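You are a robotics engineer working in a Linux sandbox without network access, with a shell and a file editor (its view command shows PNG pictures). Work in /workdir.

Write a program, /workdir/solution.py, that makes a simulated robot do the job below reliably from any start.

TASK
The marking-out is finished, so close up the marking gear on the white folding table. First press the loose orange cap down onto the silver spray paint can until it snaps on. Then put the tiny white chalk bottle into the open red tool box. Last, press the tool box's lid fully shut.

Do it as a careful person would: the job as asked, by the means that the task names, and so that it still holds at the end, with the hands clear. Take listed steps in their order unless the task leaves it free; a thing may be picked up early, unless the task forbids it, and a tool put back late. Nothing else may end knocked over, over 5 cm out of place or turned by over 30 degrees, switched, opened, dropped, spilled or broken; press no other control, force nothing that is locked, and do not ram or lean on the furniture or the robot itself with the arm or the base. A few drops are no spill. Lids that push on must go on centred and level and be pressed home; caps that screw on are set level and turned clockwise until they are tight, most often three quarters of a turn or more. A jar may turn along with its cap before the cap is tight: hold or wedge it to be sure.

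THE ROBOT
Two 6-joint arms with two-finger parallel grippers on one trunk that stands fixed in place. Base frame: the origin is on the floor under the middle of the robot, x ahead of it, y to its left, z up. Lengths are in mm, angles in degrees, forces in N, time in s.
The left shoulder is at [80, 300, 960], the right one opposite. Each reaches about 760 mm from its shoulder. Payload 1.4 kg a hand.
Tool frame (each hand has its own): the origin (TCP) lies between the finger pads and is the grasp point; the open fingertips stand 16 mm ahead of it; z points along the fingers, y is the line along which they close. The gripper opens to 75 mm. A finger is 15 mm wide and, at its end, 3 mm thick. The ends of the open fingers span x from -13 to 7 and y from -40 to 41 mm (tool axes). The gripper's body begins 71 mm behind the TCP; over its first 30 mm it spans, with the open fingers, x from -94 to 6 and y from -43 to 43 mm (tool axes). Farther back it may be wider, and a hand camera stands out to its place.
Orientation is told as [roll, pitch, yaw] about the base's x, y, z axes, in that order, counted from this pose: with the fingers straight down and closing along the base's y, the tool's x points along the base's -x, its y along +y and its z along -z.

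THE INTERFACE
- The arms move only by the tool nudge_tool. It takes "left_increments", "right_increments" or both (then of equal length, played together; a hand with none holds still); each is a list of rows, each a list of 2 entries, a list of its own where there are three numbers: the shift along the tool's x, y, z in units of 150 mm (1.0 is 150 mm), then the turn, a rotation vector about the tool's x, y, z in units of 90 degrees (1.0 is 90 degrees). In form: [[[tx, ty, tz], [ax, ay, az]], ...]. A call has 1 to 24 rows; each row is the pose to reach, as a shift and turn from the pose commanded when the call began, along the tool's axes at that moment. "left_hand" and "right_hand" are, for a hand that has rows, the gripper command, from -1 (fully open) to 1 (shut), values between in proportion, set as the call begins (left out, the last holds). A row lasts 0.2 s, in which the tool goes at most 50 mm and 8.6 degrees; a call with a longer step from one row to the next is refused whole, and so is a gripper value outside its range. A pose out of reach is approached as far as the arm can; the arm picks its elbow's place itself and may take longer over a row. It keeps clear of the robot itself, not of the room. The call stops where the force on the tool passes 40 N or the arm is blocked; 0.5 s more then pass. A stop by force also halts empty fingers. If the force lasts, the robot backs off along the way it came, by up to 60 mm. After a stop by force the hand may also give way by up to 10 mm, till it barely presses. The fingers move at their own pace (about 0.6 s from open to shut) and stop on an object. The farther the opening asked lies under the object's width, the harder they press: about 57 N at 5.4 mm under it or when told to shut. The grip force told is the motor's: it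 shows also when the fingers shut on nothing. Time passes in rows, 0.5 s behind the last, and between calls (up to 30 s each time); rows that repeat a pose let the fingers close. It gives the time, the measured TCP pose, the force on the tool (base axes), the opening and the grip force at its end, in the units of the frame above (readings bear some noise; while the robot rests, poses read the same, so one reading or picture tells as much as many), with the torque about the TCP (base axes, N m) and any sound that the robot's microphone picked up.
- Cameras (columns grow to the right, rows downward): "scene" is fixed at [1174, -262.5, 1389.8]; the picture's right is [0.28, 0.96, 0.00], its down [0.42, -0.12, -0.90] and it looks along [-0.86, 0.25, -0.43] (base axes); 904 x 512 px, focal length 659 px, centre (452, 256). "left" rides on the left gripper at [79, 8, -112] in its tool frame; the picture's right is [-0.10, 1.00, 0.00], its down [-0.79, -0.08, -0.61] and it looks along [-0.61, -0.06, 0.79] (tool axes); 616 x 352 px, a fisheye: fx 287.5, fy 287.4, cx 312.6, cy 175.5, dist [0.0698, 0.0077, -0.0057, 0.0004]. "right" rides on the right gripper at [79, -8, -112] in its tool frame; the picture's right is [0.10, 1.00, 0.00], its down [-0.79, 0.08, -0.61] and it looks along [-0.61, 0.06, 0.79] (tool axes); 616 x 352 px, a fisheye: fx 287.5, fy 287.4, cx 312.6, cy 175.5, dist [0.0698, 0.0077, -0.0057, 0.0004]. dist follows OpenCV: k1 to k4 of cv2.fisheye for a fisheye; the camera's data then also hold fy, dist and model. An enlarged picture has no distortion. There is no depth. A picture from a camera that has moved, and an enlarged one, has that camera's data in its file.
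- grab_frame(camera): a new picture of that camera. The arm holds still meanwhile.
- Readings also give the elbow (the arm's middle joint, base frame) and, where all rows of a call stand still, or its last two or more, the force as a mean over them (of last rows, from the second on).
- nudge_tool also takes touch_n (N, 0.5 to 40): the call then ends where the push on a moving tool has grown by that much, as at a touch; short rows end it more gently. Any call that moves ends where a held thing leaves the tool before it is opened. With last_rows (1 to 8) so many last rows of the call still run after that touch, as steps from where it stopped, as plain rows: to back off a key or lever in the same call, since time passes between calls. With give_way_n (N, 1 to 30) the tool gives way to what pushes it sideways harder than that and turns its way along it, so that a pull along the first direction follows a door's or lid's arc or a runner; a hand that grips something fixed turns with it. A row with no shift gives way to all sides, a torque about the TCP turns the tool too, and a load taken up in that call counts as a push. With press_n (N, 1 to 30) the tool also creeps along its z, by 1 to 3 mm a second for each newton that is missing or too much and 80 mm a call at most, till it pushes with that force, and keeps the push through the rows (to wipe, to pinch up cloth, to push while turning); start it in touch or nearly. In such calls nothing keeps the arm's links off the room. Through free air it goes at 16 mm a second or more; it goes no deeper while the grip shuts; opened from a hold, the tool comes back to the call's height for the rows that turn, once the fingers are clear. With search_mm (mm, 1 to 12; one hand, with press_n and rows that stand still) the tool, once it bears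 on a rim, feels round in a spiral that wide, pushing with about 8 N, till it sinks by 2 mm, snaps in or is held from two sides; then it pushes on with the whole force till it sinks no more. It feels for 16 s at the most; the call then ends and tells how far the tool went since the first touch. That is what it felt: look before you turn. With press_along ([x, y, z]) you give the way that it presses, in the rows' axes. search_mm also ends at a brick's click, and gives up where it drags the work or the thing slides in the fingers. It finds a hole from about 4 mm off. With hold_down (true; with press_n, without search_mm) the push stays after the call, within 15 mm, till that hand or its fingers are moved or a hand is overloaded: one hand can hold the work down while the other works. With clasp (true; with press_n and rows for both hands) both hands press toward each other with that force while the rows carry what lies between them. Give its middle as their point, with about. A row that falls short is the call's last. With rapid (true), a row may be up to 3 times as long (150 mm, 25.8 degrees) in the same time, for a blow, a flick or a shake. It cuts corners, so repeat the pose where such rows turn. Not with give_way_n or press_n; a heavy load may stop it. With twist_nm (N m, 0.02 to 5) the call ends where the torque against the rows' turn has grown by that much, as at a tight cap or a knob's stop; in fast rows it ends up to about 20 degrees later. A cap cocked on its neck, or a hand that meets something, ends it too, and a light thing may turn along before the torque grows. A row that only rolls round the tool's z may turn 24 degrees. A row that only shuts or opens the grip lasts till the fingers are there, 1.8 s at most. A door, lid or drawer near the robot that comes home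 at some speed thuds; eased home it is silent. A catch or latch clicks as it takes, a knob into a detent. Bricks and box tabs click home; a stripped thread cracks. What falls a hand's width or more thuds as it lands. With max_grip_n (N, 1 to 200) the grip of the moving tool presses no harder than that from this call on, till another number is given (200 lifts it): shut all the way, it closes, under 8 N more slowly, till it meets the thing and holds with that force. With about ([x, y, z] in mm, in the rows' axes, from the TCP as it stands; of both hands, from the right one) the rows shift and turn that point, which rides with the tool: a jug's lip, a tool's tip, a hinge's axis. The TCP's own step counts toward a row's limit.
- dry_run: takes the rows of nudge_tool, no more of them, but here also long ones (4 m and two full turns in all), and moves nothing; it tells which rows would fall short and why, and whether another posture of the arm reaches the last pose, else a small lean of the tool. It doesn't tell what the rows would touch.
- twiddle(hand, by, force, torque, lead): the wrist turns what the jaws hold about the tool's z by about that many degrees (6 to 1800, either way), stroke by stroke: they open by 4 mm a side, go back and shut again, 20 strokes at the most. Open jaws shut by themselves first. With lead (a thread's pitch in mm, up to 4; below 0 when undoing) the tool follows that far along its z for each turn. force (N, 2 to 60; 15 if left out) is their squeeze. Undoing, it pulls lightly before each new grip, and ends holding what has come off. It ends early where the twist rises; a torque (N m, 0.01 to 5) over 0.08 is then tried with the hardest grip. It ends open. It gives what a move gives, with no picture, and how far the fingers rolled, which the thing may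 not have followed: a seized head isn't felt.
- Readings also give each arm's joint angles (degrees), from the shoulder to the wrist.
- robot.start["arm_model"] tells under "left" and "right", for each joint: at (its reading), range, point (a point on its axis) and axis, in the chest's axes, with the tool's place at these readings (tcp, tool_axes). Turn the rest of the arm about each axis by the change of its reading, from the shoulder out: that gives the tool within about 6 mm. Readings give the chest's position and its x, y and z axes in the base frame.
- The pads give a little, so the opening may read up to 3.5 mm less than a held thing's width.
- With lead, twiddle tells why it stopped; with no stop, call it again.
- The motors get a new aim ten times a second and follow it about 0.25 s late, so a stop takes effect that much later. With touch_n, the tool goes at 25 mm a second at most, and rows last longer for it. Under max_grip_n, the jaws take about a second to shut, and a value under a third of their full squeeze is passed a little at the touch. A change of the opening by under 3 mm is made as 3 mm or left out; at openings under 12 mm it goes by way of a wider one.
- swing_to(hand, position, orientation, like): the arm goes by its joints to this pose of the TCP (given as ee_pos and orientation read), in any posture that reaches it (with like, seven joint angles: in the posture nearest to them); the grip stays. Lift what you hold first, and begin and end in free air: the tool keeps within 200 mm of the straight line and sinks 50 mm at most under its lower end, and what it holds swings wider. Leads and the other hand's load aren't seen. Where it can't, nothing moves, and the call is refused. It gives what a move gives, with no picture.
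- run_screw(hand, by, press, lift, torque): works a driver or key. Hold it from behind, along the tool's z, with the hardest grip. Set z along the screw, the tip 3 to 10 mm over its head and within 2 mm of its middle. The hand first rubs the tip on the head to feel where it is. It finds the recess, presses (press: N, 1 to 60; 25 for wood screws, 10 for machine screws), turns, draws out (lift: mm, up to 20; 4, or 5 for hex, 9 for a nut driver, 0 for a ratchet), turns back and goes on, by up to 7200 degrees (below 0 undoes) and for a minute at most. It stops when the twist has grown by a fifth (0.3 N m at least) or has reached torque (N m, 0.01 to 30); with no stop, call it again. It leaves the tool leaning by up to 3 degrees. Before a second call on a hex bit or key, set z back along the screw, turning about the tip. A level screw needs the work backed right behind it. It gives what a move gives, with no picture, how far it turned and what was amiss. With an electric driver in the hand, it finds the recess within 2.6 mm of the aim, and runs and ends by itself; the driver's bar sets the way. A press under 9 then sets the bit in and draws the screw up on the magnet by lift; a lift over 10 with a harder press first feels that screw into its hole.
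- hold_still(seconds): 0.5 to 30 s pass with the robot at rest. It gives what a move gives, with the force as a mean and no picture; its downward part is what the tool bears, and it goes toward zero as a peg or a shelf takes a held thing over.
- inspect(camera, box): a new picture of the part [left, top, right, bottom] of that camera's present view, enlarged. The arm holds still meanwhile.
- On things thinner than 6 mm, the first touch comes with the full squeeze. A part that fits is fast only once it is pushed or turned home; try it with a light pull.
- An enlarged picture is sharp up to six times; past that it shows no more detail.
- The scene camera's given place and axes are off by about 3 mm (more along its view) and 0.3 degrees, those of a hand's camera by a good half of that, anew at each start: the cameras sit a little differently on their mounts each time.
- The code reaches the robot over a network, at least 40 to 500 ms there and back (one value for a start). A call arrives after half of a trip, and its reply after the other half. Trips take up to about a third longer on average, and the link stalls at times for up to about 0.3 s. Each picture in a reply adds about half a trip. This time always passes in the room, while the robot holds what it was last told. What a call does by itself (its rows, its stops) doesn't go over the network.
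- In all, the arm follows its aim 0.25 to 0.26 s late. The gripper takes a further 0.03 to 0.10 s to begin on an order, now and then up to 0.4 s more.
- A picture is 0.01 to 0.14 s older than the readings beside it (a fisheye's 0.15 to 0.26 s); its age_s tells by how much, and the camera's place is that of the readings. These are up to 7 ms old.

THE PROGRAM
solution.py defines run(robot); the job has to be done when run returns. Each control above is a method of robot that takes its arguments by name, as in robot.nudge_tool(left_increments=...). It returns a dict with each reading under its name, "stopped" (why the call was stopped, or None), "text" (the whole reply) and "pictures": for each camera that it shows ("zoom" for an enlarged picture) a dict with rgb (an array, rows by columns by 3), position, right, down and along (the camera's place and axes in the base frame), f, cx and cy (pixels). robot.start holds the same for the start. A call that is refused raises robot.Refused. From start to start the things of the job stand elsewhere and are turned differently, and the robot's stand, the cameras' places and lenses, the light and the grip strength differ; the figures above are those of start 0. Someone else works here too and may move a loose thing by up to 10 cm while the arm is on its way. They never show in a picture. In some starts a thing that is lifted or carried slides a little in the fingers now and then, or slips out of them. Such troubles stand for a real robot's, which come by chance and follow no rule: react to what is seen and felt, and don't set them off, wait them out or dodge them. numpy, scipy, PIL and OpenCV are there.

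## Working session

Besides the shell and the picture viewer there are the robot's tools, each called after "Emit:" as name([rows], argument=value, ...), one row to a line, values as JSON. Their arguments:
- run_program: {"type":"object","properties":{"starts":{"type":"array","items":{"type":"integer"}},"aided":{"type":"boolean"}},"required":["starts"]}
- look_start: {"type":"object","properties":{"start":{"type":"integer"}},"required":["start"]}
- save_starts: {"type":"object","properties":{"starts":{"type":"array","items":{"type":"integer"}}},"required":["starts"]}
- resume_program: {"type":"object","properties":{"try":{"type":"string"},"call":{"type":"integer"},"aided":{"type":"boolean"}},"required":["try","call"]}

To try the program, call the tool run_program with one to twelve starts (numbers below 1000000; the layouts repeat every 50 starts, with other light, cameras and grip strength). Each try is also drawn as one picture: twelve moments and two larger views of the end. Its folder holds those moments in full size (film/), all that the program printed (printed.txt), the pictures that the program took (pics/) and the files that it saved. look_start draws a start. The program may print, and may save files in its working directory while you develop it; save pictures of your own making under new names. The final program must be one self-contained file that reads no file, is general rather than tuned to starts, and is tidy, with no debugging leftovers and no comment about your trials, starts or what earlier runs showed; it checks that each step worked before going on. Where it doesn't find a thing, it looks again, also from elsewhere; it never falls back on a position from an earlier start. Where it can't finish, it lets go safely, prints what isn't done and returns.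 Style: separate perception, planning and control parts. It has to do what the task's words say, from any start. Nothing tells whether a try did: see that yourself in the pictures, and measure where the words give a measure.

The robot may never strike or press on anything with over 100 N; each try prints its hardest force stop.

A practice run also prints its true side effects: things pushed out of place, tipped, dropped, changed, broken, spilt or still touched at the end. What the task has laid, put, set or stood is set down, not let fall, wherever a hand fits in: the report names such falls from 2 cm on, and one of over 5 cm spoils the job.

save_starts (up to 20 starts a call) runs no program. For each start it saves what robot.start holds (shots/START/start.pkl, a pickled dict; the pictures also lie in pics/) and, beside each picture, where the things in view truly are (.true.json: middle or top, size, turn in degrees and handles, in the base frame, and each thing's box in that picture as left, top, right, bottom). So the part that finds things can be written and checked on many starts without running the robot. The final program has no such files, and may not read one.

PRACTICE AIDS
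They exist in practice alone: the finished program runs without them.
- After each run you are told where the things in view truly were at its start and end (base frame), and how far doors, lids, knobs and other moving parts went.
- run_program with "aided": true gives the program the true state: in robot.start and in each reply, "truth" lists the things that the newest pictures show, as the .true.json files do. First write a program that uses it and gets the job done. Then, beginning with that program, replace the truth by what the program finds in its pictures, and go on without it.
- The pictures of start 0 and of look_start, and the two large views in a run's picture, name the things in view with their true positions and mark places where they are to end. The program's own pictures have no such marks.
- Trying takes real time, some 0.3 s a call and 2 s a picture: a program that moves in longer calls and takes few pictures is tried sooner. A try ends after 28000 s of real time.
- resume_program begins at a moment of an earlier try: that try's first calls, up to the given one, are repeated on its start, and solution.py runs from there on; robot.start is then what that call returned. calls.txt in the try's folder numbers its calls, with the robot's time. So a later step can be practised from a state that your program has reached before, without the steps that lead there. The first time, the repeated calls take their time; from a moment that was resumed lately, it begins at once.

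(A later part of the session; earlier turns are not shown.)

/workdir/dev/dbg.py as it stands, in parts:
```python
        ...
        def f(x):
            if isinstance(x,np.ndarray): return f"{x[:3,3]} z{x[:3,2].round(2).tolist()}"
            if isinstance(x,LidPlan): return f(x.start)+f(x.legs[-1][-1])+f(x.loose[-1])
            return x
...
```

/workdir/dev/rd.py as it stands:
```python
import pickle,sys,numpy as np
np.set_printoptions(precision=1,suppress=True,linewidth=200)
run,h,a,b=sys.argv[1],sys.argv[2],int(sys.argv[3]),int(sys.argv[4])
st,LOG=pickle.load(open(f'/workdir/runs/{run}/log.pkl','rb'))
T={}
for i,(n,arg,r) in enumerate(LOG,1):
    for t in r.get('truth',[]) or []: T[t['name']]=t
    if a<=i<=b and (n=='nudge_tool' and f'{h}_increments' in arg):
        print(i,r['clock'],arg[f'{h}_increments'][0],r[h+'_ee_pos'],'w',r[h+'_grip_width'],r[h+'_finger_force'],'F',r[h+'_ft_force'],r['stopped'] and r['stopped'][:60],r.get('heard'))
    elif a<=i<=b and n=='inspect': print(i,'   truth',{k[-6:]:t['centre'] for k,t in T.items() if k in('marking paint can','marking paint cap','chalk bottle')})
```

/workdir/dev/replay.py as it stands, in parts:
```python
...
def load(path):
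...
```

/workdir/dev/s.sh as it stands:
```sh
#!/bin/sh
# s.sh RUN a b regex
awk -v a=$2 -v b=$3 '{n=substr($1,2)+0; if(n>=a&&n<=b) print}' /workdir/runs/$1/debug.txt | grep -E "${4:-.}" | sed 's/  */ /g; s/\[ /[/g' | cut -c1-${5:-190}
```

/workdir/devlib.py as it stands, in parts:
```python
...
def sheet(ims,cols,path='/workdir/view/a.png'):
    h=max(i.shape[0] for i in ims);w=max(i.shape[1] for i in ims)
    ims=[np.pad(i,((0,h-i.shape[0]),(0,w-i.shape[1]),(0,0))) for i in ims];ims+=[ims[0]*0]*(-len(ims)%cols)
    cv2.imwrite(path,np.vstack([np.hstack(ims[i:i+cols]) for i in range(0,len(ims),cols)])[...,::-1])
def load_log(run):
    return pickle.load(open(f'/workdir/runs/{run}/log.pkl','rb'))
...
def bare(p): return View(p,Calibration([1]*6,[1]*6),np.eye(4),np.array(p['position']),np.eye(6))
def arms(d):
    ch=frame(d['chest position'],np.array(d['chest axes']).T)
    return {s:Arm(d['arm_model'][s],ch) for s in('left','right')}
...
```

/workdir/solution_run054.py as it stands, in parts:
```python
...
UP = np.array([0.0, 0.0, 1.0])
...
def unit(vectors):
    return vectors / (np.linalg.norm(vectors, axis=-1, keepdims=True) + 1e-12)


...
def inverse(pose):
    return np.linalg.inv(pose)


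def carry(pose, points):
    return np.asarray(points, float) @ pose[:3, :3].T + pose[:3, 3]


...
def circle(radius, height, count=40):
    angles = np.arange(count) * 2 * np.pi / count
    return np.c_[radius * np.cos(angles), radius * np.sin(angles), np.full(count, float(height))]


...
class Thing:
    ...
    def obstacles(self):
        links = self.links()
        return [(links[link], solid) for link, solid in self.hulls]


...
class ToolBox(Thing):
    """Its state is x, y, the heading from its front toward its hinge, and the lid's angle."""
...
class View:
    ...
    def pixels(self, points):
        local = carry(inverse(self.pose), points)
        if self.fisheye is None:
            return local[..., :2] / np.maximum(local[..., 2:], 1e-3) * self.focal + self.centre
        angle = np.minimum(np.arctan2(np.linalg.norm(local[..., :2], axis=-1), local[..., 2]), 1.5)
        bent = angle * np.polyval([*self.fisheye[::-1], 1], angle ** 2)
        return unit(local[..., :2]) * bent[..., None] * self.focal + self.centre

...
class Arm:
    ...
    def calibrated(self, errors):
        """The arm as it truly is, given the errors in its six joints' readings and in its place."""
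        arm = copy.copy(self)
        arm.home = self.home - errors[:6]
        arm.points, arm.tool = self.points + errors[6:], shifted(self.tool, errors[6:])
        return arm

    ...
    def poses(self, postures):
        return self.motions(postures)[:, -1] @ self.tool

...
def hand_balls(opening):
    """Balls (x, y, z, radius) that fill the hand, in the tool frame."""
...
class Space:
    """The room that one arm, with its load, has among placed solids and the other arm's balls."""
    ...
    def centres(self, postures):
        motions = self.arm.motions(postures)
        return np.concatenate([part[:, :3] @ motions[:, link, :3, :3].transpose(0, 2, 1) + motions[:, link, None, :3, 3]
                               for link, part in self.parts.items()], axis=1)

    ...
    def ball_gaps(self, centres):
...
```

```bash
cd /workdir; for s in 43 93 143; do echo == $s; grep -E "plan|place" runs/055_start$s/debug.txt | sed 's/  */ /g; s/\[ /[/g; s/Grip(height=//; s/, opening.*up=[0-9.]*)//' | cut -c1-150; done
```

```text
== 43
[9 40s] plan left [25.5] 145, shallow=0 [460.8 46.4 885. ] z[0.98, -0.09, -0.17]
[9 46s] plan right [21.8] 145, shallow=0 [460.8 46.4 885. ] z[0.99, 0.09, -0.09]
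[29 56s] place 26.2 [[1. 0. 0. 391.5]
[57 79s] plan left [30.9] 38, shallow=0 [417.1 131. 778. ] z[0.62, -0.17, -0.77]
[57 79s] plan right [27.5] 38, shallow=0 [417.1 131. 778. ] z[0.64, 0.0, -0.77]
[80 87s] place 31.2 [[1. 0. 0. 390.3]
[108 103s] plan left [-200.0] 42, shallow=0 None
[108 106s] plan right [-200.0] 42, shallow=0 None
[108 114s] plan left [-200.0] 67, shallow=3 None
[108 119s] plan right [-200.0] 67, shallow=3 None
[108 127s] plan left [-200.0] 67, shallow=10 None
[108 132s] plan right [-200.0] 67, shallow=10 None
[108 140s] plan left [2.3] 42, shallow=0 [427.3 -42.8 782. ] z[0.32, 0.27, -0.91]
[108 140s] plan right [23.2] 42, shallow=0 [427.3 -42.8 782. ] z[0.07, 0.82, -0.57]
[128 158s] plan left [-200.0] 42, shallow=0 None
[128 165s] plan right [-200.0] 42, shallow=0 None
[128 178s] plan left [-200.0] 67, shallow=3 None
[128 186s] plan right [-200.0] 67, shallow=3 None
[128 197s] plan left [0.0] 67, shallow=10 [415.9 -50.8 811.2] z[0.78, 0.45, -0.42]
[128 205s] plan right [-200.0] 67, shallow=10 None
[154 217s] place 5.6 [[-0.2 1. -0.1 654.6]
[185 238s] plan left [-881.8] [582.6 -219.4 1018.5] z[-0.99, -0.12, -0.1][740.9 -199.4 986.6] z[-0.99, -0.13, -0.05][876.4 -182.3 868.5] z[-0.96, -0.1
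[185 238s] plan right [-885.4] [533.3 171.5 1018.5] z[-0.99, -0.12, -0.1][691.5 191.5 986.6] z[-0.99, -0.13, -0.05][827. 208.6 868.5] z[-0.96, -0.12, 
[185 239s] plan left [-261.9] [496.3 -31.7 950.7] z[0.93, 0.12, -0.34][696.6 -6.4 949.8] z[0.3, 0.04, -0.95][684.5 -8. 987.9] z[0.3, 0.04, -0.95]
[185 239s] plan right [-0.3] [501.8 -74.1 949.3] z[0.88, 0.46, -0.16][699. -49.2 947.5] z[0.63, 0.42, -0.66][674. -66.2 973.7] z[0.63, 0.42, -0.66]
[216 247s] plan left [25.5] [686.5 144. 935.1] z[0.76, -0.29, -0.57]
[216 247s] plan right [-309.5] [722.4 -141.3 935.1] z[0.74, 0.35, -0.57]
[236 252s] plan left [31.7] 145, shallow=0 [388. 18.6 885. ] z[0.69, -0.58, -0.42]
[236 252s] plan right [33.1] 145, shallow=0 [388. 18.6 885. ] z[0.64, 0.64, -0.42]
[258 263s] place 33.6 [[1. 0. 0. 451.4]
== 93
[9 41s] plan left [25.2] 145, shallow=0 [462.7 61.8 885. ] z[0.98, -0.09, -0.17]
[9 46s] plan right [20.8] 145, shallow=0 [462.7 61.8 885. ] z[0.99, 0.09, -0.09]
[38 143s] plan left [32.6] 145, shallow=0 [429. 63.2 885. ] z[0.79, -0.21, -0.57]
[38 144s] plan right [31.5] 145, shallow=0 [429. 63.2 885. ] z[0.77, 0.0, -0.64]
[60 154s] place 31.9 [[1. 0. 0. 388.3]
[73 269s] plan left [29.4] 38, shallow=0 [420.2 145.4 778. ] z[0.07, -0.76, -0.64]
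[73 270s] plan right [-200.0] 38, shallow=0 None
[97 278s] place 29.9 [[0.9 -0.5 0. 383.8]
[134 305s] plan left [-200.0] 42, shallow=0 None
[134 313s] plan right [-200.0] 42, shallow=0 None
[134 332s] plan left [-200.0] 67, shallow=3 None
[134 342s] plan right [-200.0] 67, shallow=3 None
[134 355s] plan left [-200.0] 67, shallow=10 None
[134 363s] plan right [-200.0] 67, shallow=10 None
[134 363s] plan left [30.2] 42, shallow=0 [428.7 -31.2 782. ] z[0.68, 0.18, -0.71]
[134 364s] plan right [33.5] 42, shallow=0 [428.7 -31.2 782. ] z[0.58, 0.41, -0.71]
[156 371s] place 34.9 [[1. 0. 0. 393.4]
[180 399s] plan left [-200.0] 42, shallow=0 None
[180 413s] plan right [-200.0] 42, shallow=0 None
[180 427s] plan left [-200.0] 67, shallow=3 None
[180 443s] plan right [-200.0] 67, shallow=3 None
[180 461s] plan left [-200.0] 67, shallow=10 None
[180 477s] plan right [-200.0] 67, shallow=10 None
[180 493s] plan left [-200.0] 42, shallow=0 None
[180 509s] plan right [-200.0] 42, shallow=0 None
[180 526s] plan left [-200.0] 67, shallow=3 None
[180 549s] plan right [-200.0] 67, shallow=3 None
[180 568s] plan left [6.0] 67, shallow=10 [390.7 -61.4 812. ] z[0.71, -0.5, -0.5]
[180 586s] plan right [-200.0] 67, shallow=10 None
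[204 594s] place -223.3 [[0.8 0.6 -0. 647.3]
[204 597s] place 5.9 [[0.8 0.6 -0.1 662.6]
[237 606s] plan left [-889.6] [537.2 -204.6 1018.5] z[-0.99, -0.0, -0.1][696.7 -204. 986.6] z[-1.0, -0.0, -0.05][833.3 -203.5 868.5] z[-0.97, -0.0, -0
[237 606s] plan right [-884.9] [535.8 189.4 1018.5] z[-0.99, -0.0, -0.1][695.3 190. 986.6] z[-1.0, -0.0, -0.05][831.9 190.5 868.5] z[-0.97, -0.0, -0.2
[237 606s] plan left [-261.9] [474.4 -7.8 950.7] z[0.94, 0.0, -0.34][676.3 -7.1 949.8] z[0.31, 0.0, -0.95][664.1 -7.1 987.9] z[0.31, 0.0, -0.95]
[237 607s] plan right [17.0] [474.7 -50.5 949.3] z[0.92, 0.35, -0.16][673.5 -49.8 947.5] z[0.67, 0.34, -0.66][646.6 -63.6 973.7] z[0.67, 0.34, -0.66]
[268 614s] plan left [26.0] [682. 142.1 935.1] z[0.75, -0.32, -0.57]
[268 614s] plan right [25.7] [685.7 -145.6 935.1] z[0.75, 0.34, -0.57]
[290 618s] plan left [31.1] 145, shallow=0 [383.1 65.7 885. ] z[0.38, -0.82, -0.42]
[290 618s] plan right [33.4] 145, shallow=0 [383.1 65.7 885. ] z[0.58, 0.69, -0.42]
[312 628s] place 33.3 [[1. 0. 0. 453.3]
== 143
[8 54s] plan left [18.9] 145, shallow=0 [446.3 80.6 885. ] z[0.89, -0.16, -0.42]
[8 59s] plan right [20.2] 145, shallow=0 [446.3 80.6 885. ] z[0.97, 0.17, -0.17]
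[27 70s] place 22.7 [[1. -0.2 0. 377. ]
[58 92s] plan left [31.1] 38, shallow=0 [405.7 161.3 778. ] z[0.62, -0.17, -0.77]
[58 93s] plan right [27.9] 38, shallow=0 [405.7 161.3 778. ] z[0.64, 0.0, -0.77]
[78 99s] place 31.4 [[1. 0.3 0. 379. ]
[108 115s] plan left [-200.0] 42, shallow=0 None
[108 118s] plan right [-200.0] 42, shallow=0 None
[108 124s] plan left [-200.0] 67, shallow=3 None
[108 129s] plan right [-200.0] 67, shallow=3 None
[108 134s] plan left [-200.0] 67, shallow=10 None
[108 140s] plan right [-200.0] 67, shallow=10 None
[108 147s] plan left [0.3] 42, shallow=0 [417.4 -17.3 782. ] z[0.32, 0.27, -0.91]
[108 148s] plan right [24.9] 42, shallow=0 [417.4 -17.3 782. ] z[0.07, 0.82, -0.57]
[138 157s] place 30.6 [[1. 0.3 0. 362.4]
[161 182s] plan left [-200.0] 42, shallow=0 None
[161 208s] plan right [-200.0] 42, shallow=0 None
[161 229s] plan left [-200.0] 67, shallow=3 None
[161 257s] plan right [-200.0] 67, shallow=3 None
[161 273s] plan left [-200.0] 67, shallow=10 None
[161 297s] plan right [-200.0] 67, shallow=10 None
[161 317s] plan left [-200.0] 42, shallow=0 None
[161 339s] plan right [-200.0] 42, shallow=0 None
[161 360s] plan left [4.9] 67, shallow=3 [361.4 -114.5 808.9] z[0.49, -0.59, -0.64]
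[161 384s] plan right [-200.0] 67, shallow=3 None
[161 400s] plan left [8.5] 67, shallow=10 [357.3 -109.6 812. ] z[0.56, -0.66, -0.5]
[161 421s] plan right [-200.0] 67, shallow=10 None
[184 429s] place 1.1 [[0.9 0.4 0. 628.7]
[213 442s] plan left [-886.0] [547.2 -196. 1018.5] z[-0.99, -0.07, -0.1][706.3 -184.5 986.6] z[-1.0, -0.07, -0.05][842.5 -174.8 868.5] z[-0.96, -0.07,
[213 442s] plan right [-879.6] [519. 197. 1018.5] z[-0.99, -0.07, -0.1][678.1 208.4 986.6] z[-1.0, -0.07, -0.05][814.3 218.2 868.5] z[-0.96, -0.07, -0
[213 442s] plan left [-261.9] [471.2 -3.9 950.7] z[0.94, 0.07, -0.34][672.5 10.5 949.8] z[0.3, 0.02, -0.95][660.3 9.7 987.9] z[0.3, 0.02, -0.95]
[213 442s] plan right [18.0] [474.3 -46.5 949.3] z[0.9, 0.41, -0.16][672.6 -32.3 947.5] z[0.65, 0.39, -0.66][646.7 -47.9 973.7] z[0.65, 0.39, -0.66]
[241 451s] plan left [26.3] [666.3 156.3 935.1] z[0.76, -0.31, -0.57]
[241 451s] plan right [24.9] [686.6 -130.7 935.1] z[0.74, 0.34, -0.57]
[262 457s] plan left [31.6] 145, shallow=0 [380.3 44.2 885. ] z[0.45, -0.78, -0.42]
[262 457s] plan right [33.1] 145, shallow=0 [380.3 44.2 885. ] z[0.64, 0.64, -0.42]
[283 465s] place 33.8 [[1. 0. 0. 426.7]
```

```bash
cd /workdir; python dev/rd.py 055_start43 right 108 128 | cut -c1-200; python dev/rd.py 055_start143 right 108 128 | cut -c1-200; ls runs/055_start43/pics | grep zoom | grep png | tr '\n' ' '; sh dev/s.sh 055_start43 108 122 . 200; cat dev/rev3.py | head -40
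```

```text
111 264.0 1 [258.0, -303.1, 1061.6] w 55.1 0.1 F [0.9, 1.2, -0.3] None None
112 267.7 13 [414.8, -89.6, 887.5] w 55.1 0.1 F [-4.4, -2.5, 4.1] None None
113 269.2 2 [420.6, -85.5, 886.1] w 55.1 0.0 F [-4.5, -4.3, 6.9] None None
114    truth {'nt can': [382.0, 40.0, 842.0], 'bottle': [420.0, -24.0, 777.0], 'nt cap': [382.0, 40.0, 933.0]}
117 275.0 4 [466.4, -58.4, 889.8] w 55.1 0.1 F [-9.5, -0.5, 8.5] None None
118 277.1 6 [469.4, -57.9, 894.8] w 55.1 0.1 F [-0.4, 0.0, 1.0] None None
119    truth {'nt can': [382.0, 40.0, 842.0], 'bottle': [420.0, -24.0, 777.0], 'nt cap': [382.0, 40.0, 933.0]}
122 283.2 7 [457.8, -101.7, 1007.1] w 55.1 0.1 F [-1.3, 1.0, -1.9] None None
125 291.1 13 [338.9, -116.5, 1009.9] w 55.1 0.0 F [-2.0, -1.6, -1.9] None None
126    truth {'nt can': [382.0, 40.0, 842.0], 'bottle': [420.0, -24.0, 777.0], 'nt cap': [382.0, 40.0, 933.0]}
111 217.8 1 [257.0, -333.4, 1068.0] w 55.0 0.0 F [0.9, 0.3, 0.8] None None
112 222.4 18 [387.9, -81.3, 854.9] w 55.0 0.0 F [-5.6, -0.7, 0.4] None None
113 223.3 1 [389.3, -78.9, 855.7] w 55.0 0.1 F [-4.3, 0.4, 0.6] None None
114    truth {'nt can': [381.0, 37.0, 842.0], 'bottle': [420.0, -24.0, 777.0], 'nt cap': [381.0, 37.0, 933.0]}
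117 227.0 3 [406.6, -77.8, 828.0] w 55.0 0.0 F [-5.3, 0.0, 2.1] None None
118 227.9 1 [410.2, -78.3, 825.1] w 55.0 0.0 F [-5.0, 0.3, 1.6] None None
119    truth {'nt can': [381.0, 37.0, 842.0], 'bottle': [420.0, -24.0, 777.0], 'nt cap': [381.0, 37.0, 933.0]}
122 232.1 5 [412.9, -52.3, 807.0] w 55.0 0.1 F [-4.4, -2.7, 2.5] None None
123 232.9 1 [414.1, -51.5, 805.4] w 55.0 0.0 F [-6.0, -2.2, 1.8] None None
124 233.8 1 [415.2, -51.9, 804.0] w 55.0 0.0 F [-3.5, -2.3, 1.3] None None
125 234.7 1 [416.6, -51.2, 803.7] w 55.0 0.0 F [-4.5, -3.7, 1.8] None None
126    truth {'nt can': [381.0, 37.0, 842.0], 'bottle': [420.0, -24.0, 777.0], 'nt cap': [381.0, 37.0, 933.0]}
009_zoom.png 019_zoom.png 025_zoom.png 035_zoom.png 041_zoom.png 048_zoom.png 053_zoom.png 060_zoom.png 069_zoom.png 078_zoom.png 088_zoom.png 096_zoom.png 102_zoom.png 109_zoom.png 114_zoom.png 128_zoom.png 137_zoom.png 143_zoom.png 150_zoom.png 161_zoom.png 169_zoom.png 180_zoom.png 187_zoom.png 192_zoom.png 198_zoom.png 207_zoom.png 213_zoom.png 221_zoom.png 233_zoom.png 238_zoom.png 247_zoom.png 255_zoom.png 268_zoom.png 276_zoom.png 282_zoom.png 291_zoom.png 297_zoom.png 304_zoom.png 310_zoom.png 317_zoom.png [108 98s] check tool box [679.1 -21.5 180.8 105. ] err [13.1 -19.5 0. ] 0.65(1.0) 0.82(0.5) 0.83(0.7) 0/0.0 4/0.6 0/0.1
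[108 98s] check can [390. 20.3 740. 0. 0. ] err [8. -19.7 0.5] 0.83(1.0) 0.94(0.5) 0.81(1.0)
[108 98s] check bottle [427.3 -42.8 740. 0. 0. ] err [7.3 -18.8 0.5] 0.00(0.0) 0.47(0.2) 0.55(1.0)
[108 103s] plan left [-200.0] Grip(height=42, shallow=0, opening=55, force=15, back=44, up=0) None
[108 106s] plan right [-200.0] Grip(height=42, shallow=0, opening=55, force=15, back=44, up=0) None
[108 114s] plan left [-200.0] Grip(height=67, shallow=3, opening=44, force=15, back=0, up=25.0) None
[108 119s] plan right [-200.0] Grip(height=67, shallow=3, opening=44, force=15, back=0, up=25.0) None
[108 127s] plan left [-200.0] Grip(height=67, shallow=10, opening=36, force=15, back=0, up=25.0) None
[108 132s] plan right [-200.0] Grip(height=67, shallow=10, opening=36, force=15, back=0, up=25.0) None
[108 140s] plan left [2.3] Grip(height=42, shallow=0, opening=55, force=15, back=44, up=0) [427.3 -42.8 782. ] z[0.32, 0.27, -0.91]
[108 140s] plan right [23.2] Grip(height=42, shallow=0, opening=55, force=15, back=44, up=0) [427.3 -42.8 782. ] z[0.07, 0.82, -0.57]
[111 140s] grip right_hand -0.47 55.1 0.1 [258.0, -303.1, 1061.6]
[116 142s] check tool box [682.9 -19.7 181.5 105. ] err [12.9 -20.7 0. ] 0.64(1.0) 0.80(0.7) 0.86(0.3) 0/0.0 7/1.1 3/0.4
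[116 142s] check can [389.5 20.7 740. 0. 0. ] err [7.5 -19.3 0.5] 0.82(1.0) 0.89(1.0) 0.76(0.6)
[116 142s] check bottle [426.6 -44.3 740. 0. 0. ] err [6.6 -20.3 0.5] 0.00(0.0) 0.00(0.0) 0.63(0.8)
[121 144s] check tool box [697.1 -11.2 185.3 105. ] err [4.1 -28.2 0. ] 0.51(1.0) 0.76(0.7) 0.82(0.4) 0/0.1 4/1.1 7/1.1
[121 144s] check can [387.3 19. 740. 0. 0. ] err [5.3 -21. 0.5] 0.82(1.0) 0.86(1.0) 0.68(0.4)
[121 144s] check bottle [423.7 -46.4 740. 0. 0. ] err [3.7 -22.4 0.5] 0.00(0.0) 0.00(0.0) 0.58(0.7)
import sys; sys.path.insert(0,'/workdir'); sys.path.insert(0,'/workdir/dev')
from kin import *
def ch(T,rng):
    T['tool box'].state[:3]+=rng.uniform(-1,1,3)*[10,10,5]
    T['bottle'].state[:2]+=rng.uniform(-1,1,2)*10
for n in map(int,sys.argv[1:]): one(n,change=ch)
```

```bash
cd /workdir; python - <<'EOF'
from PIL import Image
import glob
fs=sorted(glob.glob('runs/055_start43/pics/11[4-9]_*.png'))+sorted(glob.glob('runs/055_start43/pics/12[0-3]_*.png'))
print(fs, [Image.open(f).size for f in fs])
fs=sorted(glob.glob('runs/055_start143/pics/*_zoom.png')); print([f[-12:] for f in fs])
EOF
cat devlib.py | head -60; cat dev/dbg.py
```

```text
['runs/055_start43/pics/114_zoom.png', 'runs/055_start43/pics/115_left.png', 'runs/055_start43/pics/116_right.png'] [(904, 512), (616, 352), (616, 352)]
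['008_zoom.png', '017_zoom.png', '023_zoom.png', '031_zoom.png', '037_zoom.png', '045_zoom.png', '052_zoom.png', '059_zoom.png', '068_zoom.png', '076_zoom.png', '083_zoom.png', '091_zoom.png', '097_zoom.png', '106_zoom.png', '111_zoom.png', '125_zoom.png', '134_zoom.png', '140_zoom.png', '147_zoom.png', '158_zoom.png', '163_zoom.png', '172_zoom.png', '176_zoom.png', '183_zoom.png', '192_zoom.png', '197_zoom.png', '208_zoom.png', '215_zoom.png', '220_zoom.png', '227_zoom.png', '233_zoom.png', '239_zoom.png', '248_zoom.png', '256_zoom.png', '262_zoom.png', '269_zoom.png', '277_zoom.png', '291_zoom.png', '299_zoom.png', '304_zoom.png', '313_zoom.png', '319_zoom.png', '326_zoom.png', '332_zoom.png', '339_zoom.png']
import glob,pickle,json,os,sys
_src=''.join(open(f).read() for f in sorted(glob.glob('/workdir/'+os.environ.get('SRC','src')+'/[1-6]*.py')))
exec(compile(_src,'src','exec'),globals())
np.set_printoptions(precision=1,suppress=True,linewidth=170)
def tool_of(o,h): return frame(o[h+'_ee_pos'],Rotation.from_euler('xyz',o[h+'_orientation'],degrees=True).as_matrix()@FINGERS_DOWN)
def true_things(T):
    out={}
    for n,C in (('marking paint cap',Cap),('marking paint can',Can),('chalk bottle',Bottle)):
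        if n in T: out[C.name]=C(*T[n]['centre'][:2])
    if 'tool box' in T:
        t=T['tool box'];out['tool box']=ToolBox(*t['centre'][:2],t['yaw']+90)
    return out
def load_start(s):
    d=pickle.load(open(f'/workdir/shots/{s}/start.pkl','rb'));T={}
    for c in ('scene','left','right'):
        for t in json.load(open(f'/workdir/shots/{s}/pics/000_{c}.true.json'))['things']: T.setdefault(t['name'],t)
    return d,true_things(T)
def draw(view,things,k=1.5,others=(),gamma=.8,text=''):
    im=cv2.resize(np.clip(255*(view.image/255)**gamma,0,255).astype(np.uint8),None,fx=k,fy=k,interpolation=cv2.INTER_CUBIC)
    for t in things:
        c=Contour(view,t,[*things,*others])
        if len(c)<1: continue
        o,s=c.match(view,2)
        for u,oo,ss in zip(c.pixels,o,s):
            cv2.circle(im,tuple(np.round(((u+.5)*k-.5)*8).astype(int).tolist()),7,(0,255,0) if ss>3 and abs(oo)<1.2 else (255,0,255),-1,cv2.LINE_AA,3)
    cv2.putText(im,text,(4,16),0,.5,(255,255,0),1)
    return im
def sheet(ims,cols,path='/workdir/view/a.png'):
    h=max(i.shape[0] for i in ims);w=max(i.shape[1] for i in ims)
    ims=[np.pad(i,((0,h-i.shape[0]),(0,w-i.shape[1]),(0,0))) for i in ims];ims+=[ims[0]*0]*(-len(ims)%cols)
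    cv2.imwrite(path,np.vstack([np.hstack(ims[i:i+cols]) for i in range(0,len(ims),cols)])[...,::-1])
def load_log(run):
    return pickle.load(open(f'/workdir/runs/{run}/log.pkl','rb'))
def hand_views(run,side):
    st,L=load_log(run);rd=st;out=[];TR={}
    for i,(n,a,r) in enumerate(L):
        if 'left_ee_pos' in r: rd=r
        for t in r.get('truth',[]) or []: TR[t['name']]=t
        if n=='grab_frame' and a['camera']==side:
            tool=tool_of(rd,side);out.append((i,View(r['pictures'][side],[(tool,x) for x in gripper_solids(rd[side+'_grip_width'])],tool[:3,3]),dict(TR),rd))
    return out

def DBG(*a): pass
def bare(p): return View(p,Calibration([1]*6,[1]*6),np.eye(4),np.array(p['position']),np.eye(6))
def arms(d):
    ch=frame(d['chest position'],np.array(d['chest axes']).T)
    return {s:Arm(d['arm_model'][s],ch) for s in('left','right')}
def arm_balls_d(d,A,side):
    sp=Space(A[side],np.eye(4),hand_balls(d[side+'_grip_width']),[]);b=np.c_[sp.centres(np.array(d[side+'_joint angles'])[A[side].moving])[0],sp.radii];return b[b[:,3]>=9]
def views_of(d,pics,A):
    B={s:arm_balls_d(d,A,s) for s in A};out=[]
    for c,p in pics.items():
        if c in A:
            tool=tool_of(d,c);out.append(View(p,(5,3),pivot=tool[:3,3],screens=[(tool,x) for x in gripper_solids(d[c+'_grip_width'])],balls=B['left' if c=='right' else 'right']))
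        else: out.append(View(p,(3,.3),balls=np.vstack(list(B.values()))))
    return out
import time
def load_run(run):
    d=sorted(glob.glob(f'/workdir/runs/{run}*'))[0]
    st,log=pickle.load(open(d+'/log.pkl','rb')); return st,log,pickle.load(open(d+'/snaps.pkl','rb'))

import pickle as _pickle, time as _time
np.set_printoptions(precision=1,suppress=True,linewidth=200)
LOG=[];TRUTH={};_F=open('debug.txt','w');_T0=_time.time();SNAPS=[];CAL={}
NAMES={'cap':'marking paint cap','can':'marking paint can','bottle':'chalk bottle','tool box':'tool box'}
def _w(*a): print(f"[{len(LOG)} {_time.process_time():.0f}s]",*a,file=_F,flush=True)
_call=Link.call
def _logged(self,name,**a):
    r=_call(self,name,**a)
    for t in r.get('truth',[]) or []: TRUTH[t['name']]=t
    LOG.append((name,{k:(v if 'increments' not in k else [len(v),v[-1]]) for k,v in a.items()},dict(r)))
    if r.get('heard') or r.get('stopped'): _w('EVENT',r.get('heard'),r.get('stopped'))
    for k in('left_hand','right_hand'):
        if k in a: _w('grip',k,round(a[k],2),r[k[:-4]+'grip_width'],r[k[:-4]+'finger_force'],r[k[:-4]+'ee_pos'])
    return r
Link.call=_logged
def DBG(tag,*a):
    if tag in('box','found','check','held','joint'):
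        thing,found,views,scene=a
        if found is None: return _w(tag,thing.name,None)
        t=TRUTH.get(NAMES[thing.name]);mid=found.middle if thing.name!='tool box' else found.foot+[0,0,61]
        if isinstance(thing,CappedCan): mid=found.foot+[0,0,102.5]
        ev=[evidence(v,found,scene.standing()+scene.carried() if tag!='held' else ()) for v in views]
        _w(tag,thing.name,found.state,'err',mid-t['centre'] if t else '',' '.join(f"{e/max(s,.01):.2f}({s:.1f})" for e,s in ev),*([f'{apart(v.correction()@frame(v.pivot),frame(v.pivot))[0]:.0f}/{apart(v.correction(),np.eye(4))[1]:.1f}'+('!' if v.doubt is v.calibration.first_doubt else '') for v in views] if thing.name=='tool box' else []))
        if tag=='joint' and thing.name=='cap' and t and 'marking paint can' in TRUTH: _w('   relative err',(mid-t['centre'])-(scene.can.middle-TRUTH['marking paint can']['centre']),'true off',np.array(t['centre'])-TRUTH['marking paint can']['centre'])
        SNAPS.append((len(LOG),tag,thing.name,found.state.copy(),[(v.assumed,v.correction()) for v in views])); CAL[len(LOG)]=([v.state.copy() for v in views],[type(t).__name__ for t in scene.things])
    elif tag=='plan':
        def f(x):
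            if isinstance(x,np.ndarray): return f"{x[:3,3]} z{x[:3,2].round(2).tolist()}"
            if isinstance(x,LidPlan): return f(x.start)+f(x.legs[-1][-1])+f(x.loose[-1])
            return x
        _w(tag,a[0],a[1],*map(f,a[2]))
    else: _w(tag,*a)
_print=print
_run=run
def run(robot):
    for t in robot.start.get('truth',[]): TRUTH[t['name']]=t
    try: _run(robot)
    finally: _pickle.dump((dict(robot.start),LOG),open('log.pkl','wb'));_pickle.dump(SNAPS,open('snaps.pkl','wb'));_pickle.dump(CAL,open('cal.pkl','wb'));_w('end')
```

```bash
cd /workdir; cat > dev/touch.py <<'EOF'
import sys; sys.path.insert(0,'/workdir')
from devlib import *
run,side,a,b=sys.argv[1],sys.argv[2],int(sys.argv[3]),int(sys.argv[4])
st,LOG=load_log(run); CAL=pickle.load(open(f'/workdir/runs/{run}/cal.pkl','rb')); SN=pickle.load(open(f'/workdir/runs/{run}/snaps.pkl','rb'))
A=arms(st); ims=[]; rd=st
for i,(n,arg,r) in enumerate(LOG,1):
    if 'left_ee_pos' in r: rd=r
    if not a<=i<=b: continue
    if n=='nudge_tool' and side+'_increments' in arg:
        k=min(x for x in CAL if x>=i); err=CAL[k][0][1+(side=='right')]
        box=ToolBox(*[s for s in SN if s[0]==k and s[2]=='tool box'][0][3])
        arm=A[side].calibrated(err); q=np.array(rd[side+'_joint angles'])[arm.moving]
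        sp=Space(arm,hand_balls(rd[side+'_grip_width']),box.obstacles()); c=sp.centres(q); g=sp.ball_gaps(c)[0]; P=arm.poses(q)[0]
        print(i,'q',q,'err',err,'tcp',P[:3,3],'z',P[:3,2].round(2).tolist())
        for j in np.argsort(g)[:4]: print('      gap %.1f'%g[j],'ball',j,c[0,j],'r',sp.radii[j],'tool',carry(inverse(P),c[0,j]))
    if n in('inspect','grab_frame') and len(ims)<6:
        p=list(r['pictures'].values())[0]; im=np.clip(255*(p['rgb']/255)**.7,0,255).astype(np.uint8)
        ims.append(cv2.resize(im,(904,512),interpolation=cv2.INTER_CUBIC))
sheet(ims[:2]+ims[3:5],2,'/tmp/x.png')
EOF
python dev/touch.py 055_start43 right 112 121;  cp /tmp/x.png /tmp/y.png; python dev/touch.py 055_start143 right 112 128
```

```text
112 q [ 20.6  12.8 121.9   8.6  53.9 -46. ] err [ -1.3   0.7  -1.1   2.2  -1.1  -0.3   7.  -20.5   1. ] tcp [ 422.  -115.9  886.4] z [0.23, 0.72, -0.65]
      gap 17.4 ball 41 [ 455.5 -115.1  992.3] r 12.0 tool [-84.  -39.5 -61. ]
      gap 21.7 ball 36 [ 454.8 -120.4  967.8] r 11.0 tool [-62.  -38.5 -49. ]
      gap 22.5 ball 42 [ 453.7 -125.3  980.4] r 12.0 tool [-68.2 -39.6 -61. ]
      gap 25.2 ball 81 [ 438.1 -130.9  997.8] r 20.0 tool [-76. -27. -80.]
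113 q [ 20.7  13.8 121.8   6.3  53.6 -46.1] err [ -1.3   0.7  -1.1   2.2  -1.1  -0.3   7.  -20.5   1. ] tcp [ 428.2 -112.2  884.8] z [0.24, 0.73, -0.64]
      gap 14.0 ball 41 [ 459.2 -112.4  991.5] r 12.0 tool [-84.  -39.6 -61. ]
      gap 16.8 ball 36 [ 459.2 -117.5  966.9] r 11.0 tool [-62.  -38.6 -49. ]
      gap 18.1 ball 42 [ 457.8 -122.5  979.4] r 12.0 tool [-68.2 -39.6 -61. ]
      gap 21.1 ball 31 [ 459.3 -115.8  947.1] r 9.0 tool [-48.  -36.6 -35. ]
117 q [ 18.6  22.6 118.2  -8.6  42.4 -53.4] err [ -0.9   0.9  -0.7   2.2  -0.8   0.5   4.9 -19.8   1.2] tcp [470.  -84.  883.9] z [0.22, 0.86, -0.47]
      gap -3.7 ball 31 [489.5 -94.  950.1] r 9.0 tool [-48.  -36.6 -35. ]
      gap -1.4 ball 32 [491.4 -99.7 940.4] r 9.0 tool [-36.5 -36.6 -35. ]
      gap -0.6 ball 26 [492.4 -88.6 933.4] r 7.0 tool [-36.  -34.6 -22. ]
      gap 0.6 ball 37 [ 488.4 -106.4  956.7] r 11.0 tool [-47.5 -38.6 -49. ]
118 q [ 18.6  22.3 118.1  -9.3  42.4 -53.3] err [ -0.9   0.9  -0.7   2.2  -0.8   0.5   4.9 -19.8   1.2] tcp [472.7 -83.1 888.4] z [0.23, 0.86, -0.46]
      gap -6.5 ball 31 [491.1 -93.5 954.9] r 9.0 tool [-48.  -36.5 -35. ]
      gap -3.8 ball 26 [494.3 -88.1 938.2] r 7.0 tool [-36.  -34.5 -22. ]
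      gap -3.8 ball 32 [493.2 -99.2 945.1] r 9.0 tool [-36.5 -36.6 -35. ]
      gap -2.7 ball 27 [495.9 -92.5 930.6] r 7.0 tool [-27.  -34.5 -22. ]
112 q [ 22.   15.9 125.7   6.5  50.3 -49.7] err [-0.7  1.1 -1.4  2.5 -1.9  0.   2.8  4.7 -2. ] tcp [387.5 -77.2 851.1] z [0.1, 0.75, -0.65]
      gap 21.1 ball 41 [427.4 -74.3 954.8] r 12.0 tool [-84.  -39.5 -61. ]
      gap 30.1 ball 36 [425.8 -79.3 930.3] r 11.0 tool [-62.  -38.5 -49. ]
      gap 30.4 ball 42 [426.  -84.5 942.8] r 12.0 tool [-68.2 -39.5 -61. ]
      gap 33.7 ball 81 [412.3 -92.1 961. ] r 20.0 tool [-76. -27. -80.]
113 q [ 21.9  16.2 125.4   6.   49.5 -50.1] err [-0.7  1.1 -1.4  2.5 -1.9  0.   2.8  4.7 -2. ] tcp [389.8 -75.  852.5] z [0.1, 0.76, -0.64]
      gap 19.4 ball 41 [428.7 -73.2 956.6] r 12.0 tool [-84.  -39.5 -61. ]
      gap 28.1 ball 36 [427.4 -77.8 932. ] r 11.0 tool [-62.  -38.5 -49. ]
      gap 28.1 ball 42 [427.6 -83.2 944.4] r 12.0 tool [-68.2 -39.5 -61. ]
      gap 31.8 ball 81 [413.8 -91.2 962.4] r 20.0 tool [-76. -27. -80.]
117 q [ 19.1  24.7 123.    1.1  43.5 -53.1] err [-0.2  0.7 -1.4  2.8 -1.   0.1  3.   4.6 -0.9] tcp [406.5 -73.3 826.5] z [0.07, 0.8, -0.59]
      gap 15.0 ball 41 [445.9 -76.5 930.3] r 12.0 tool [-84.  -39.5 -61. ]
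      gap 23.7 ball 36 [444.6 -79.7 905.4] r 11.0 tool [-62.  -38.5 -49. ]
      gap 24.6 ball 42 [445.  -85.8 917.5] r 12.0 tool [-68.2 -39.5 -61. ]
      gap 29.2 ball 81 [431.6 -95.4 935. ] r 20.0 tool [-76. -27. -80.]
118 q [ 18.7  25.7 122.7   0.1  43.  -53.3] err [-0.2  0.7 -1.4  2.8 -1.   0.1  3.   4.6 -0.9] tcp [410.3 -73.8 823.4] z [0.08, 0.81, -0.58]
      gap 14.3 ball 41 [449.1 -77.9 927.4] r 12.0 tool [-84.  -39.5 -61. ]
      gap 22.8 ball 36 [448.  -80.8 902.5] r 11.0 tool [-62.  -38.5 -49. ]
      gap 23.8 ball 42 [448.4 -87.  914.6] r 12.0 tool [-68.2 -39.5 -61. ]
      gap 28.6 ball 81 [434.9 -96.7 931.9] r 20.0 tool [-76. -27. -80.]
122 q [ 22.   30.7 121.2  -6.6  43.8 -48.9] err [-0.4  0.6 -1.4  3.2 -0.9 -0.3  4.1  4.4 -0.7] tcp [414.6 -49.8 805. ] z [0.07, 0.82, -0.58]
      gap 17.5 ball 41 [454.1 -54.6 908.7] r 12.0 tool [-84.  -39.5 -61. ]
      gap 22.2 ball 42 [453.3 -63.7 895.8] r 12.0 tool [-68.2 -39.5 -61. ]
      gap 23.2 ball 81 [440.  -73.7 913.1] r 20.0 tool [-76. -27. -80.]
      gap 32.4 ball 43 [452.5 -72.7 882.9] r 12.0 tool [-52.4 -39.5 -61. ]
123 q [ 22.1  31.3 120.8  -6.6  43.8 -48.8] err [-0.4  0.6 -1.4  3.2 -0.9 -0.3  4.1  4.4 -0.7] tcp [415.  -48.8 802.7] z [0.06, 0.81, -0.58]
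      gap 17.2 ball 41 [455.  -53.5 906.2] r 12.0 tool [-84.  -39.5 -61. ]
      gap 22.8 ball 81 [440.9 -72.5 910.7] r 20.0 tool [-76. -27. -80.]
      gap 23.0 ball 42 [454.2 -62.6 893.3] r 12.0 tool [-68.2 -39.5 -61. ]
      gap 32.5 ball 84 [439.2 -90.9 884.6] r 20.0 tool [-44. -27. -80.]
124 q [ 22.1  31.4 120.8  -6.9  44.3 -48.5] err [-0.4  0.6 -1.4  3.2 -0.9 -0.3  4.1  4.4 -0.7] tcp [416.4 -49.4 801.7] z [0.07, 0.81, -0.58]
      gap 16.4 ball 41 [456.1 -53.9 905.3] r 12.0 tool [-84.  -39.5 -61. ]
      gap 22.1 ball 81 [441.9 -72.8 909.9] r 20.0 tool [-76. -27. -80.]
      gap 24.0 ball 42 [455.2 -63.  892.5] r 12.0 tool [-68.2 -39.5 -61. ]
      gap 31.8 ball 84 [440.1 -91.3 883.9] r 20.0 tool [-44. -27. -80.]
125 q [ 22.1  31.6 120.8  -7.5  44.3 -48.4] err [-0.4  0.6 -1.4  3.2 -0.9 -0.3  4.1  4.4 -0.7] tcp [417.7 -48.9 801.2] z [0.07, 0.81, -0.58]
      gap 15.7 ball 41 [456.9 -53.7 905. ] r 12.0 tool [-84.  -39.5 -61. ]
      gap 21.5 ball 81 [442.6 -72.6 909.5] r 20.0 tool [-76. -27. -80.]
      gap 24.5 ball 42 [456.1 -62.8 892.2] r 12.0 tool [-68.2 -39.5 -61. ]
      gap 31.1 ball 84 [440.9 -91.  883.4] r 20.0 tool [-44. -27. -80.]
```

View /tmp/y.png

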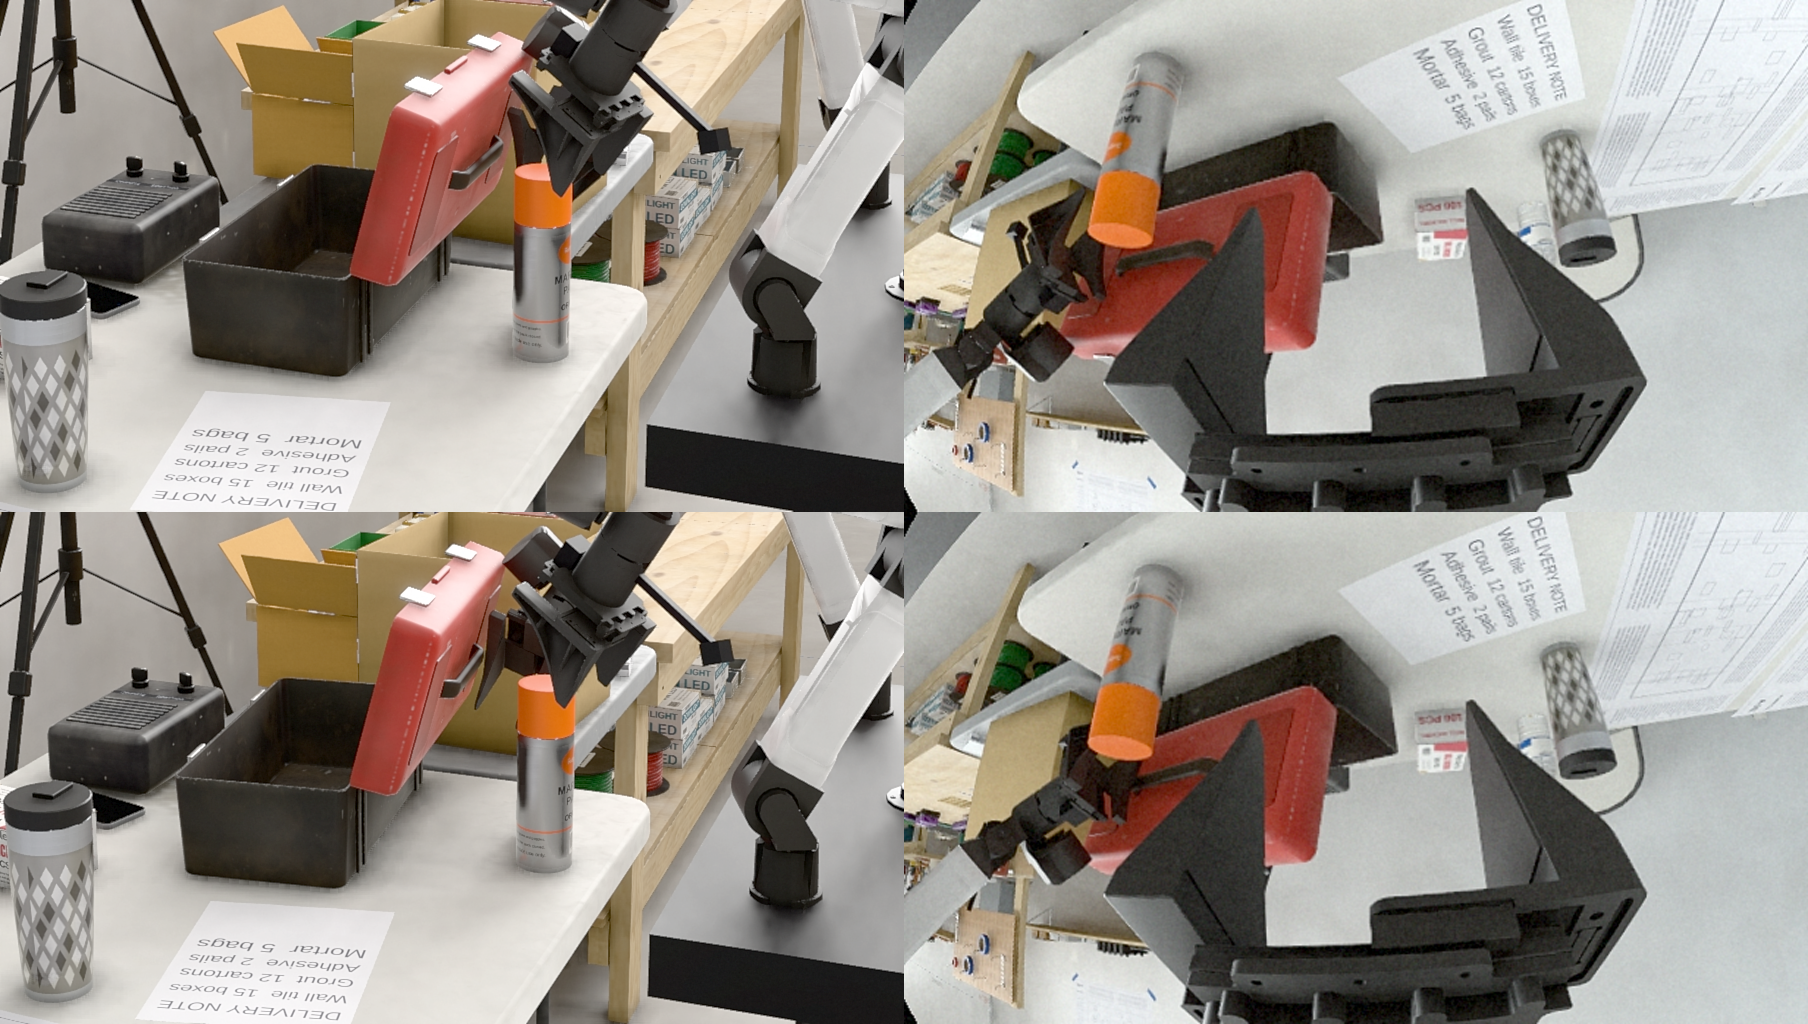

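```bash
cd /workdir; cat > dev/ovhand.py <<'EOF'
import sys; sys.path.insert(0,'/workdir')
from devlib import *
def panel(run,side,call,cam,half=150,out=600):
    st,LOG=load_log(run); CAL=pickle.load(open(f'/workdir/runs/{run}/cal.pkl','rb')); SN=pickle.load(open(f'/workdir/runs/{run}/snaps.pkl','rb'))
    A=arms(st); rd=st
    k=min(x for x in CAL if x>=call)
    for i,(n,arg,r) in enumerate(LOG[:k],1):
        if 'left_ee_pos' in r: rd=r
    p=list(LOG[k-3+cam][2]['pictures'].values())[0]
    sn=[s for s in SN if s[0]==k and s[2]=='tool box'][0]
    v=bare(p); assumed,corr=sn[4][cam]; v.assumed=corr@assumed
    arm=A[side].calibrated(CAL[k][0][1+(side=='right')]); q=np.array(rd[side+'_joint angles'])[arm.moving]
    box=ToolBox(*sn[3]); sp=Space(arm,hand_balls(rd[side+'_grip_width']),box.obstacles()); c=sp.centres(q)[0]; g=sp.ball_gaps(c[None])[0]; P=arm.poses(q)[0]
    mid=v.pixels(carry(P,[-60,0,-110])[None])[0]; h=half*v.focal[0]/np.linalg.norm(P[:3,3]-v.eye); s=out/(2*h)
    M=np.array([[s,0,-s*(mid[0]-h)],[0,s,-s*(mid[1]-h)]])
    im=cv2.warpAffine(np.clip(255*(p['rgb']/255)**.55,0,255).astype(np.uint8),M,(out,out),flags=cv2.INTER_CUBIC); raw=im.copy()
    mask=np.zeros((out,out),np.uint8)
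    for cc,r in zip(c,sp.radii):
        d=unit(cc-v.eye); a=unit(np.cross(d,UP)); b=np.cross(d,a); ring=cc+circle(r,0,24)[:,:2]@np.array([a,b])
        cv2.fillPoly(mask,[np.round(v.pixels(ring)@M[:,:2].T+M[:,2]).astype(np.int32)],1)
    cv2.drawContours(im,cv2.findContours(mask,cv2.RETR_LIST,cv2.CHAIN_APPROX_NONE)[0],-1,(0,255,0),1)
    for pose,sol in box.obstacles()[6:]:
        for e in sol.ends:
            u=np.round(v.pixels(carry(pose,np.linspace(*e,12)))@M[:,:2].T+M[:,2]).astype(np.int32); cv2.polylines(im,[u],False,(255,255,0),1)
    print(run,call,[(j,round(float(g[j]),1)) for j in range(len(g)) if g[j]<35 and sp.radii[j]>22], carry(inverse(P),v.eye))
    return raw,im
if __name__=='__main__':
    ims=[]
    for spec in sys.argv[1:]:
        run,side,call,cam=spec.split(':'); ims.append(panel(run,side,int(call),int(cam),200))
    sheet([a for a,b in ims]+[b for a,b in ims],len(ims),'/tmp/x.png')
EOF
python dev/ovhand.py 055_start43:right:114:0 055_start43:right:114:1 055_start143:right:126:0; sh dev/s.sh 055_start143 108 128 "check" 200
```

```text
055_start43 114 [(96, 33.3), (97, 27.0)] [-1788.4  1012.5   905.9]
055_start43 114 [(96, 33.3), (97, 27.0)] [-455.8  376.6  125.9]
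055_start143 126 [(97, 32.8)] [-1390.3   824.8   628.4]
[108 109s] check tool box [670.2 7.9 181. 105. ] err [4.2 9.9 0. ] 0.68(0.9) 0.96(0.4) 0.88(0.8) 0/0.0 3/0.8 1/0.3
[108 109s] check can [380.3 46.7 740. 0. 0. ] err [-0.7 9.7 0.5] 0.90(1.0) 0.97(0.5) 0.88(1.0)
[108 109s] check bottle [417.4 -17.3 740. 0. 0. ] err [-2.6 6.7 0.5] 0.00(0.0) 0.12(0.1) 0.53(1.0)
[116 150s] check tool box [670.4 6.9 181. 105. ] err [4.4 8.9 0. ] 0.62(0.8) 0.87(0.7) 0.88(0.2) 0/0.0 2/0.8 6/1.1
[116 150s] check can [379.7 46.8 740. 0. 0. ] err [-1.3 9.8 0.5] 0.86(0.9) 0.88(1.0) 0.84(0.5)
[116 150s] check bottle [418.2 -17.1 740. 0. 0. ] err [-1.8 6.9 0.5] 0.00(0.0) 0.00(0.0) 0.54(1.0)
[121 152s] check tool box [674.7 7.1 181.9 105. ] err [3.7 8.1 0. ] 0.50(0.8) 0.86(0.7) 0.92(0.3) 0/0.0 1/0.3 2/0.8
[121 152s] check can [379.4 46.5 740. 0. 0. ] err [-1.6 9.5 0.5] 0.86(1.0) 0.87(1.0) 0.73(0.4)
[121 152s] check bottle [418.4 -17.5 740. 0. 0. ] err [-1.6 6.5 0.5] 0.00(0.0) 0.00(0.0) 0.61(1.0)
[128 154s] check tool box [678.5 9.2 183.9 105. ] err [2.5 8.2 0. ] 0.62(0.8) 0.89(0.7) 0.83(0.3) 1/0.1 1/0.2 2/0.2
[128 154s] check can [378.5 46.3 740. 0. 0. ] err [-2.5 9.3 0.5] 0.87(0.9) 0.87(1.0) 0.71(0.2)
[128 154s] check bottle [417.9 -17.7 740. 0. 0. ] err [-2.1 6.3 0.5] 0.00(0.0) 0.00(0.0) 0.60(1.0)
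```

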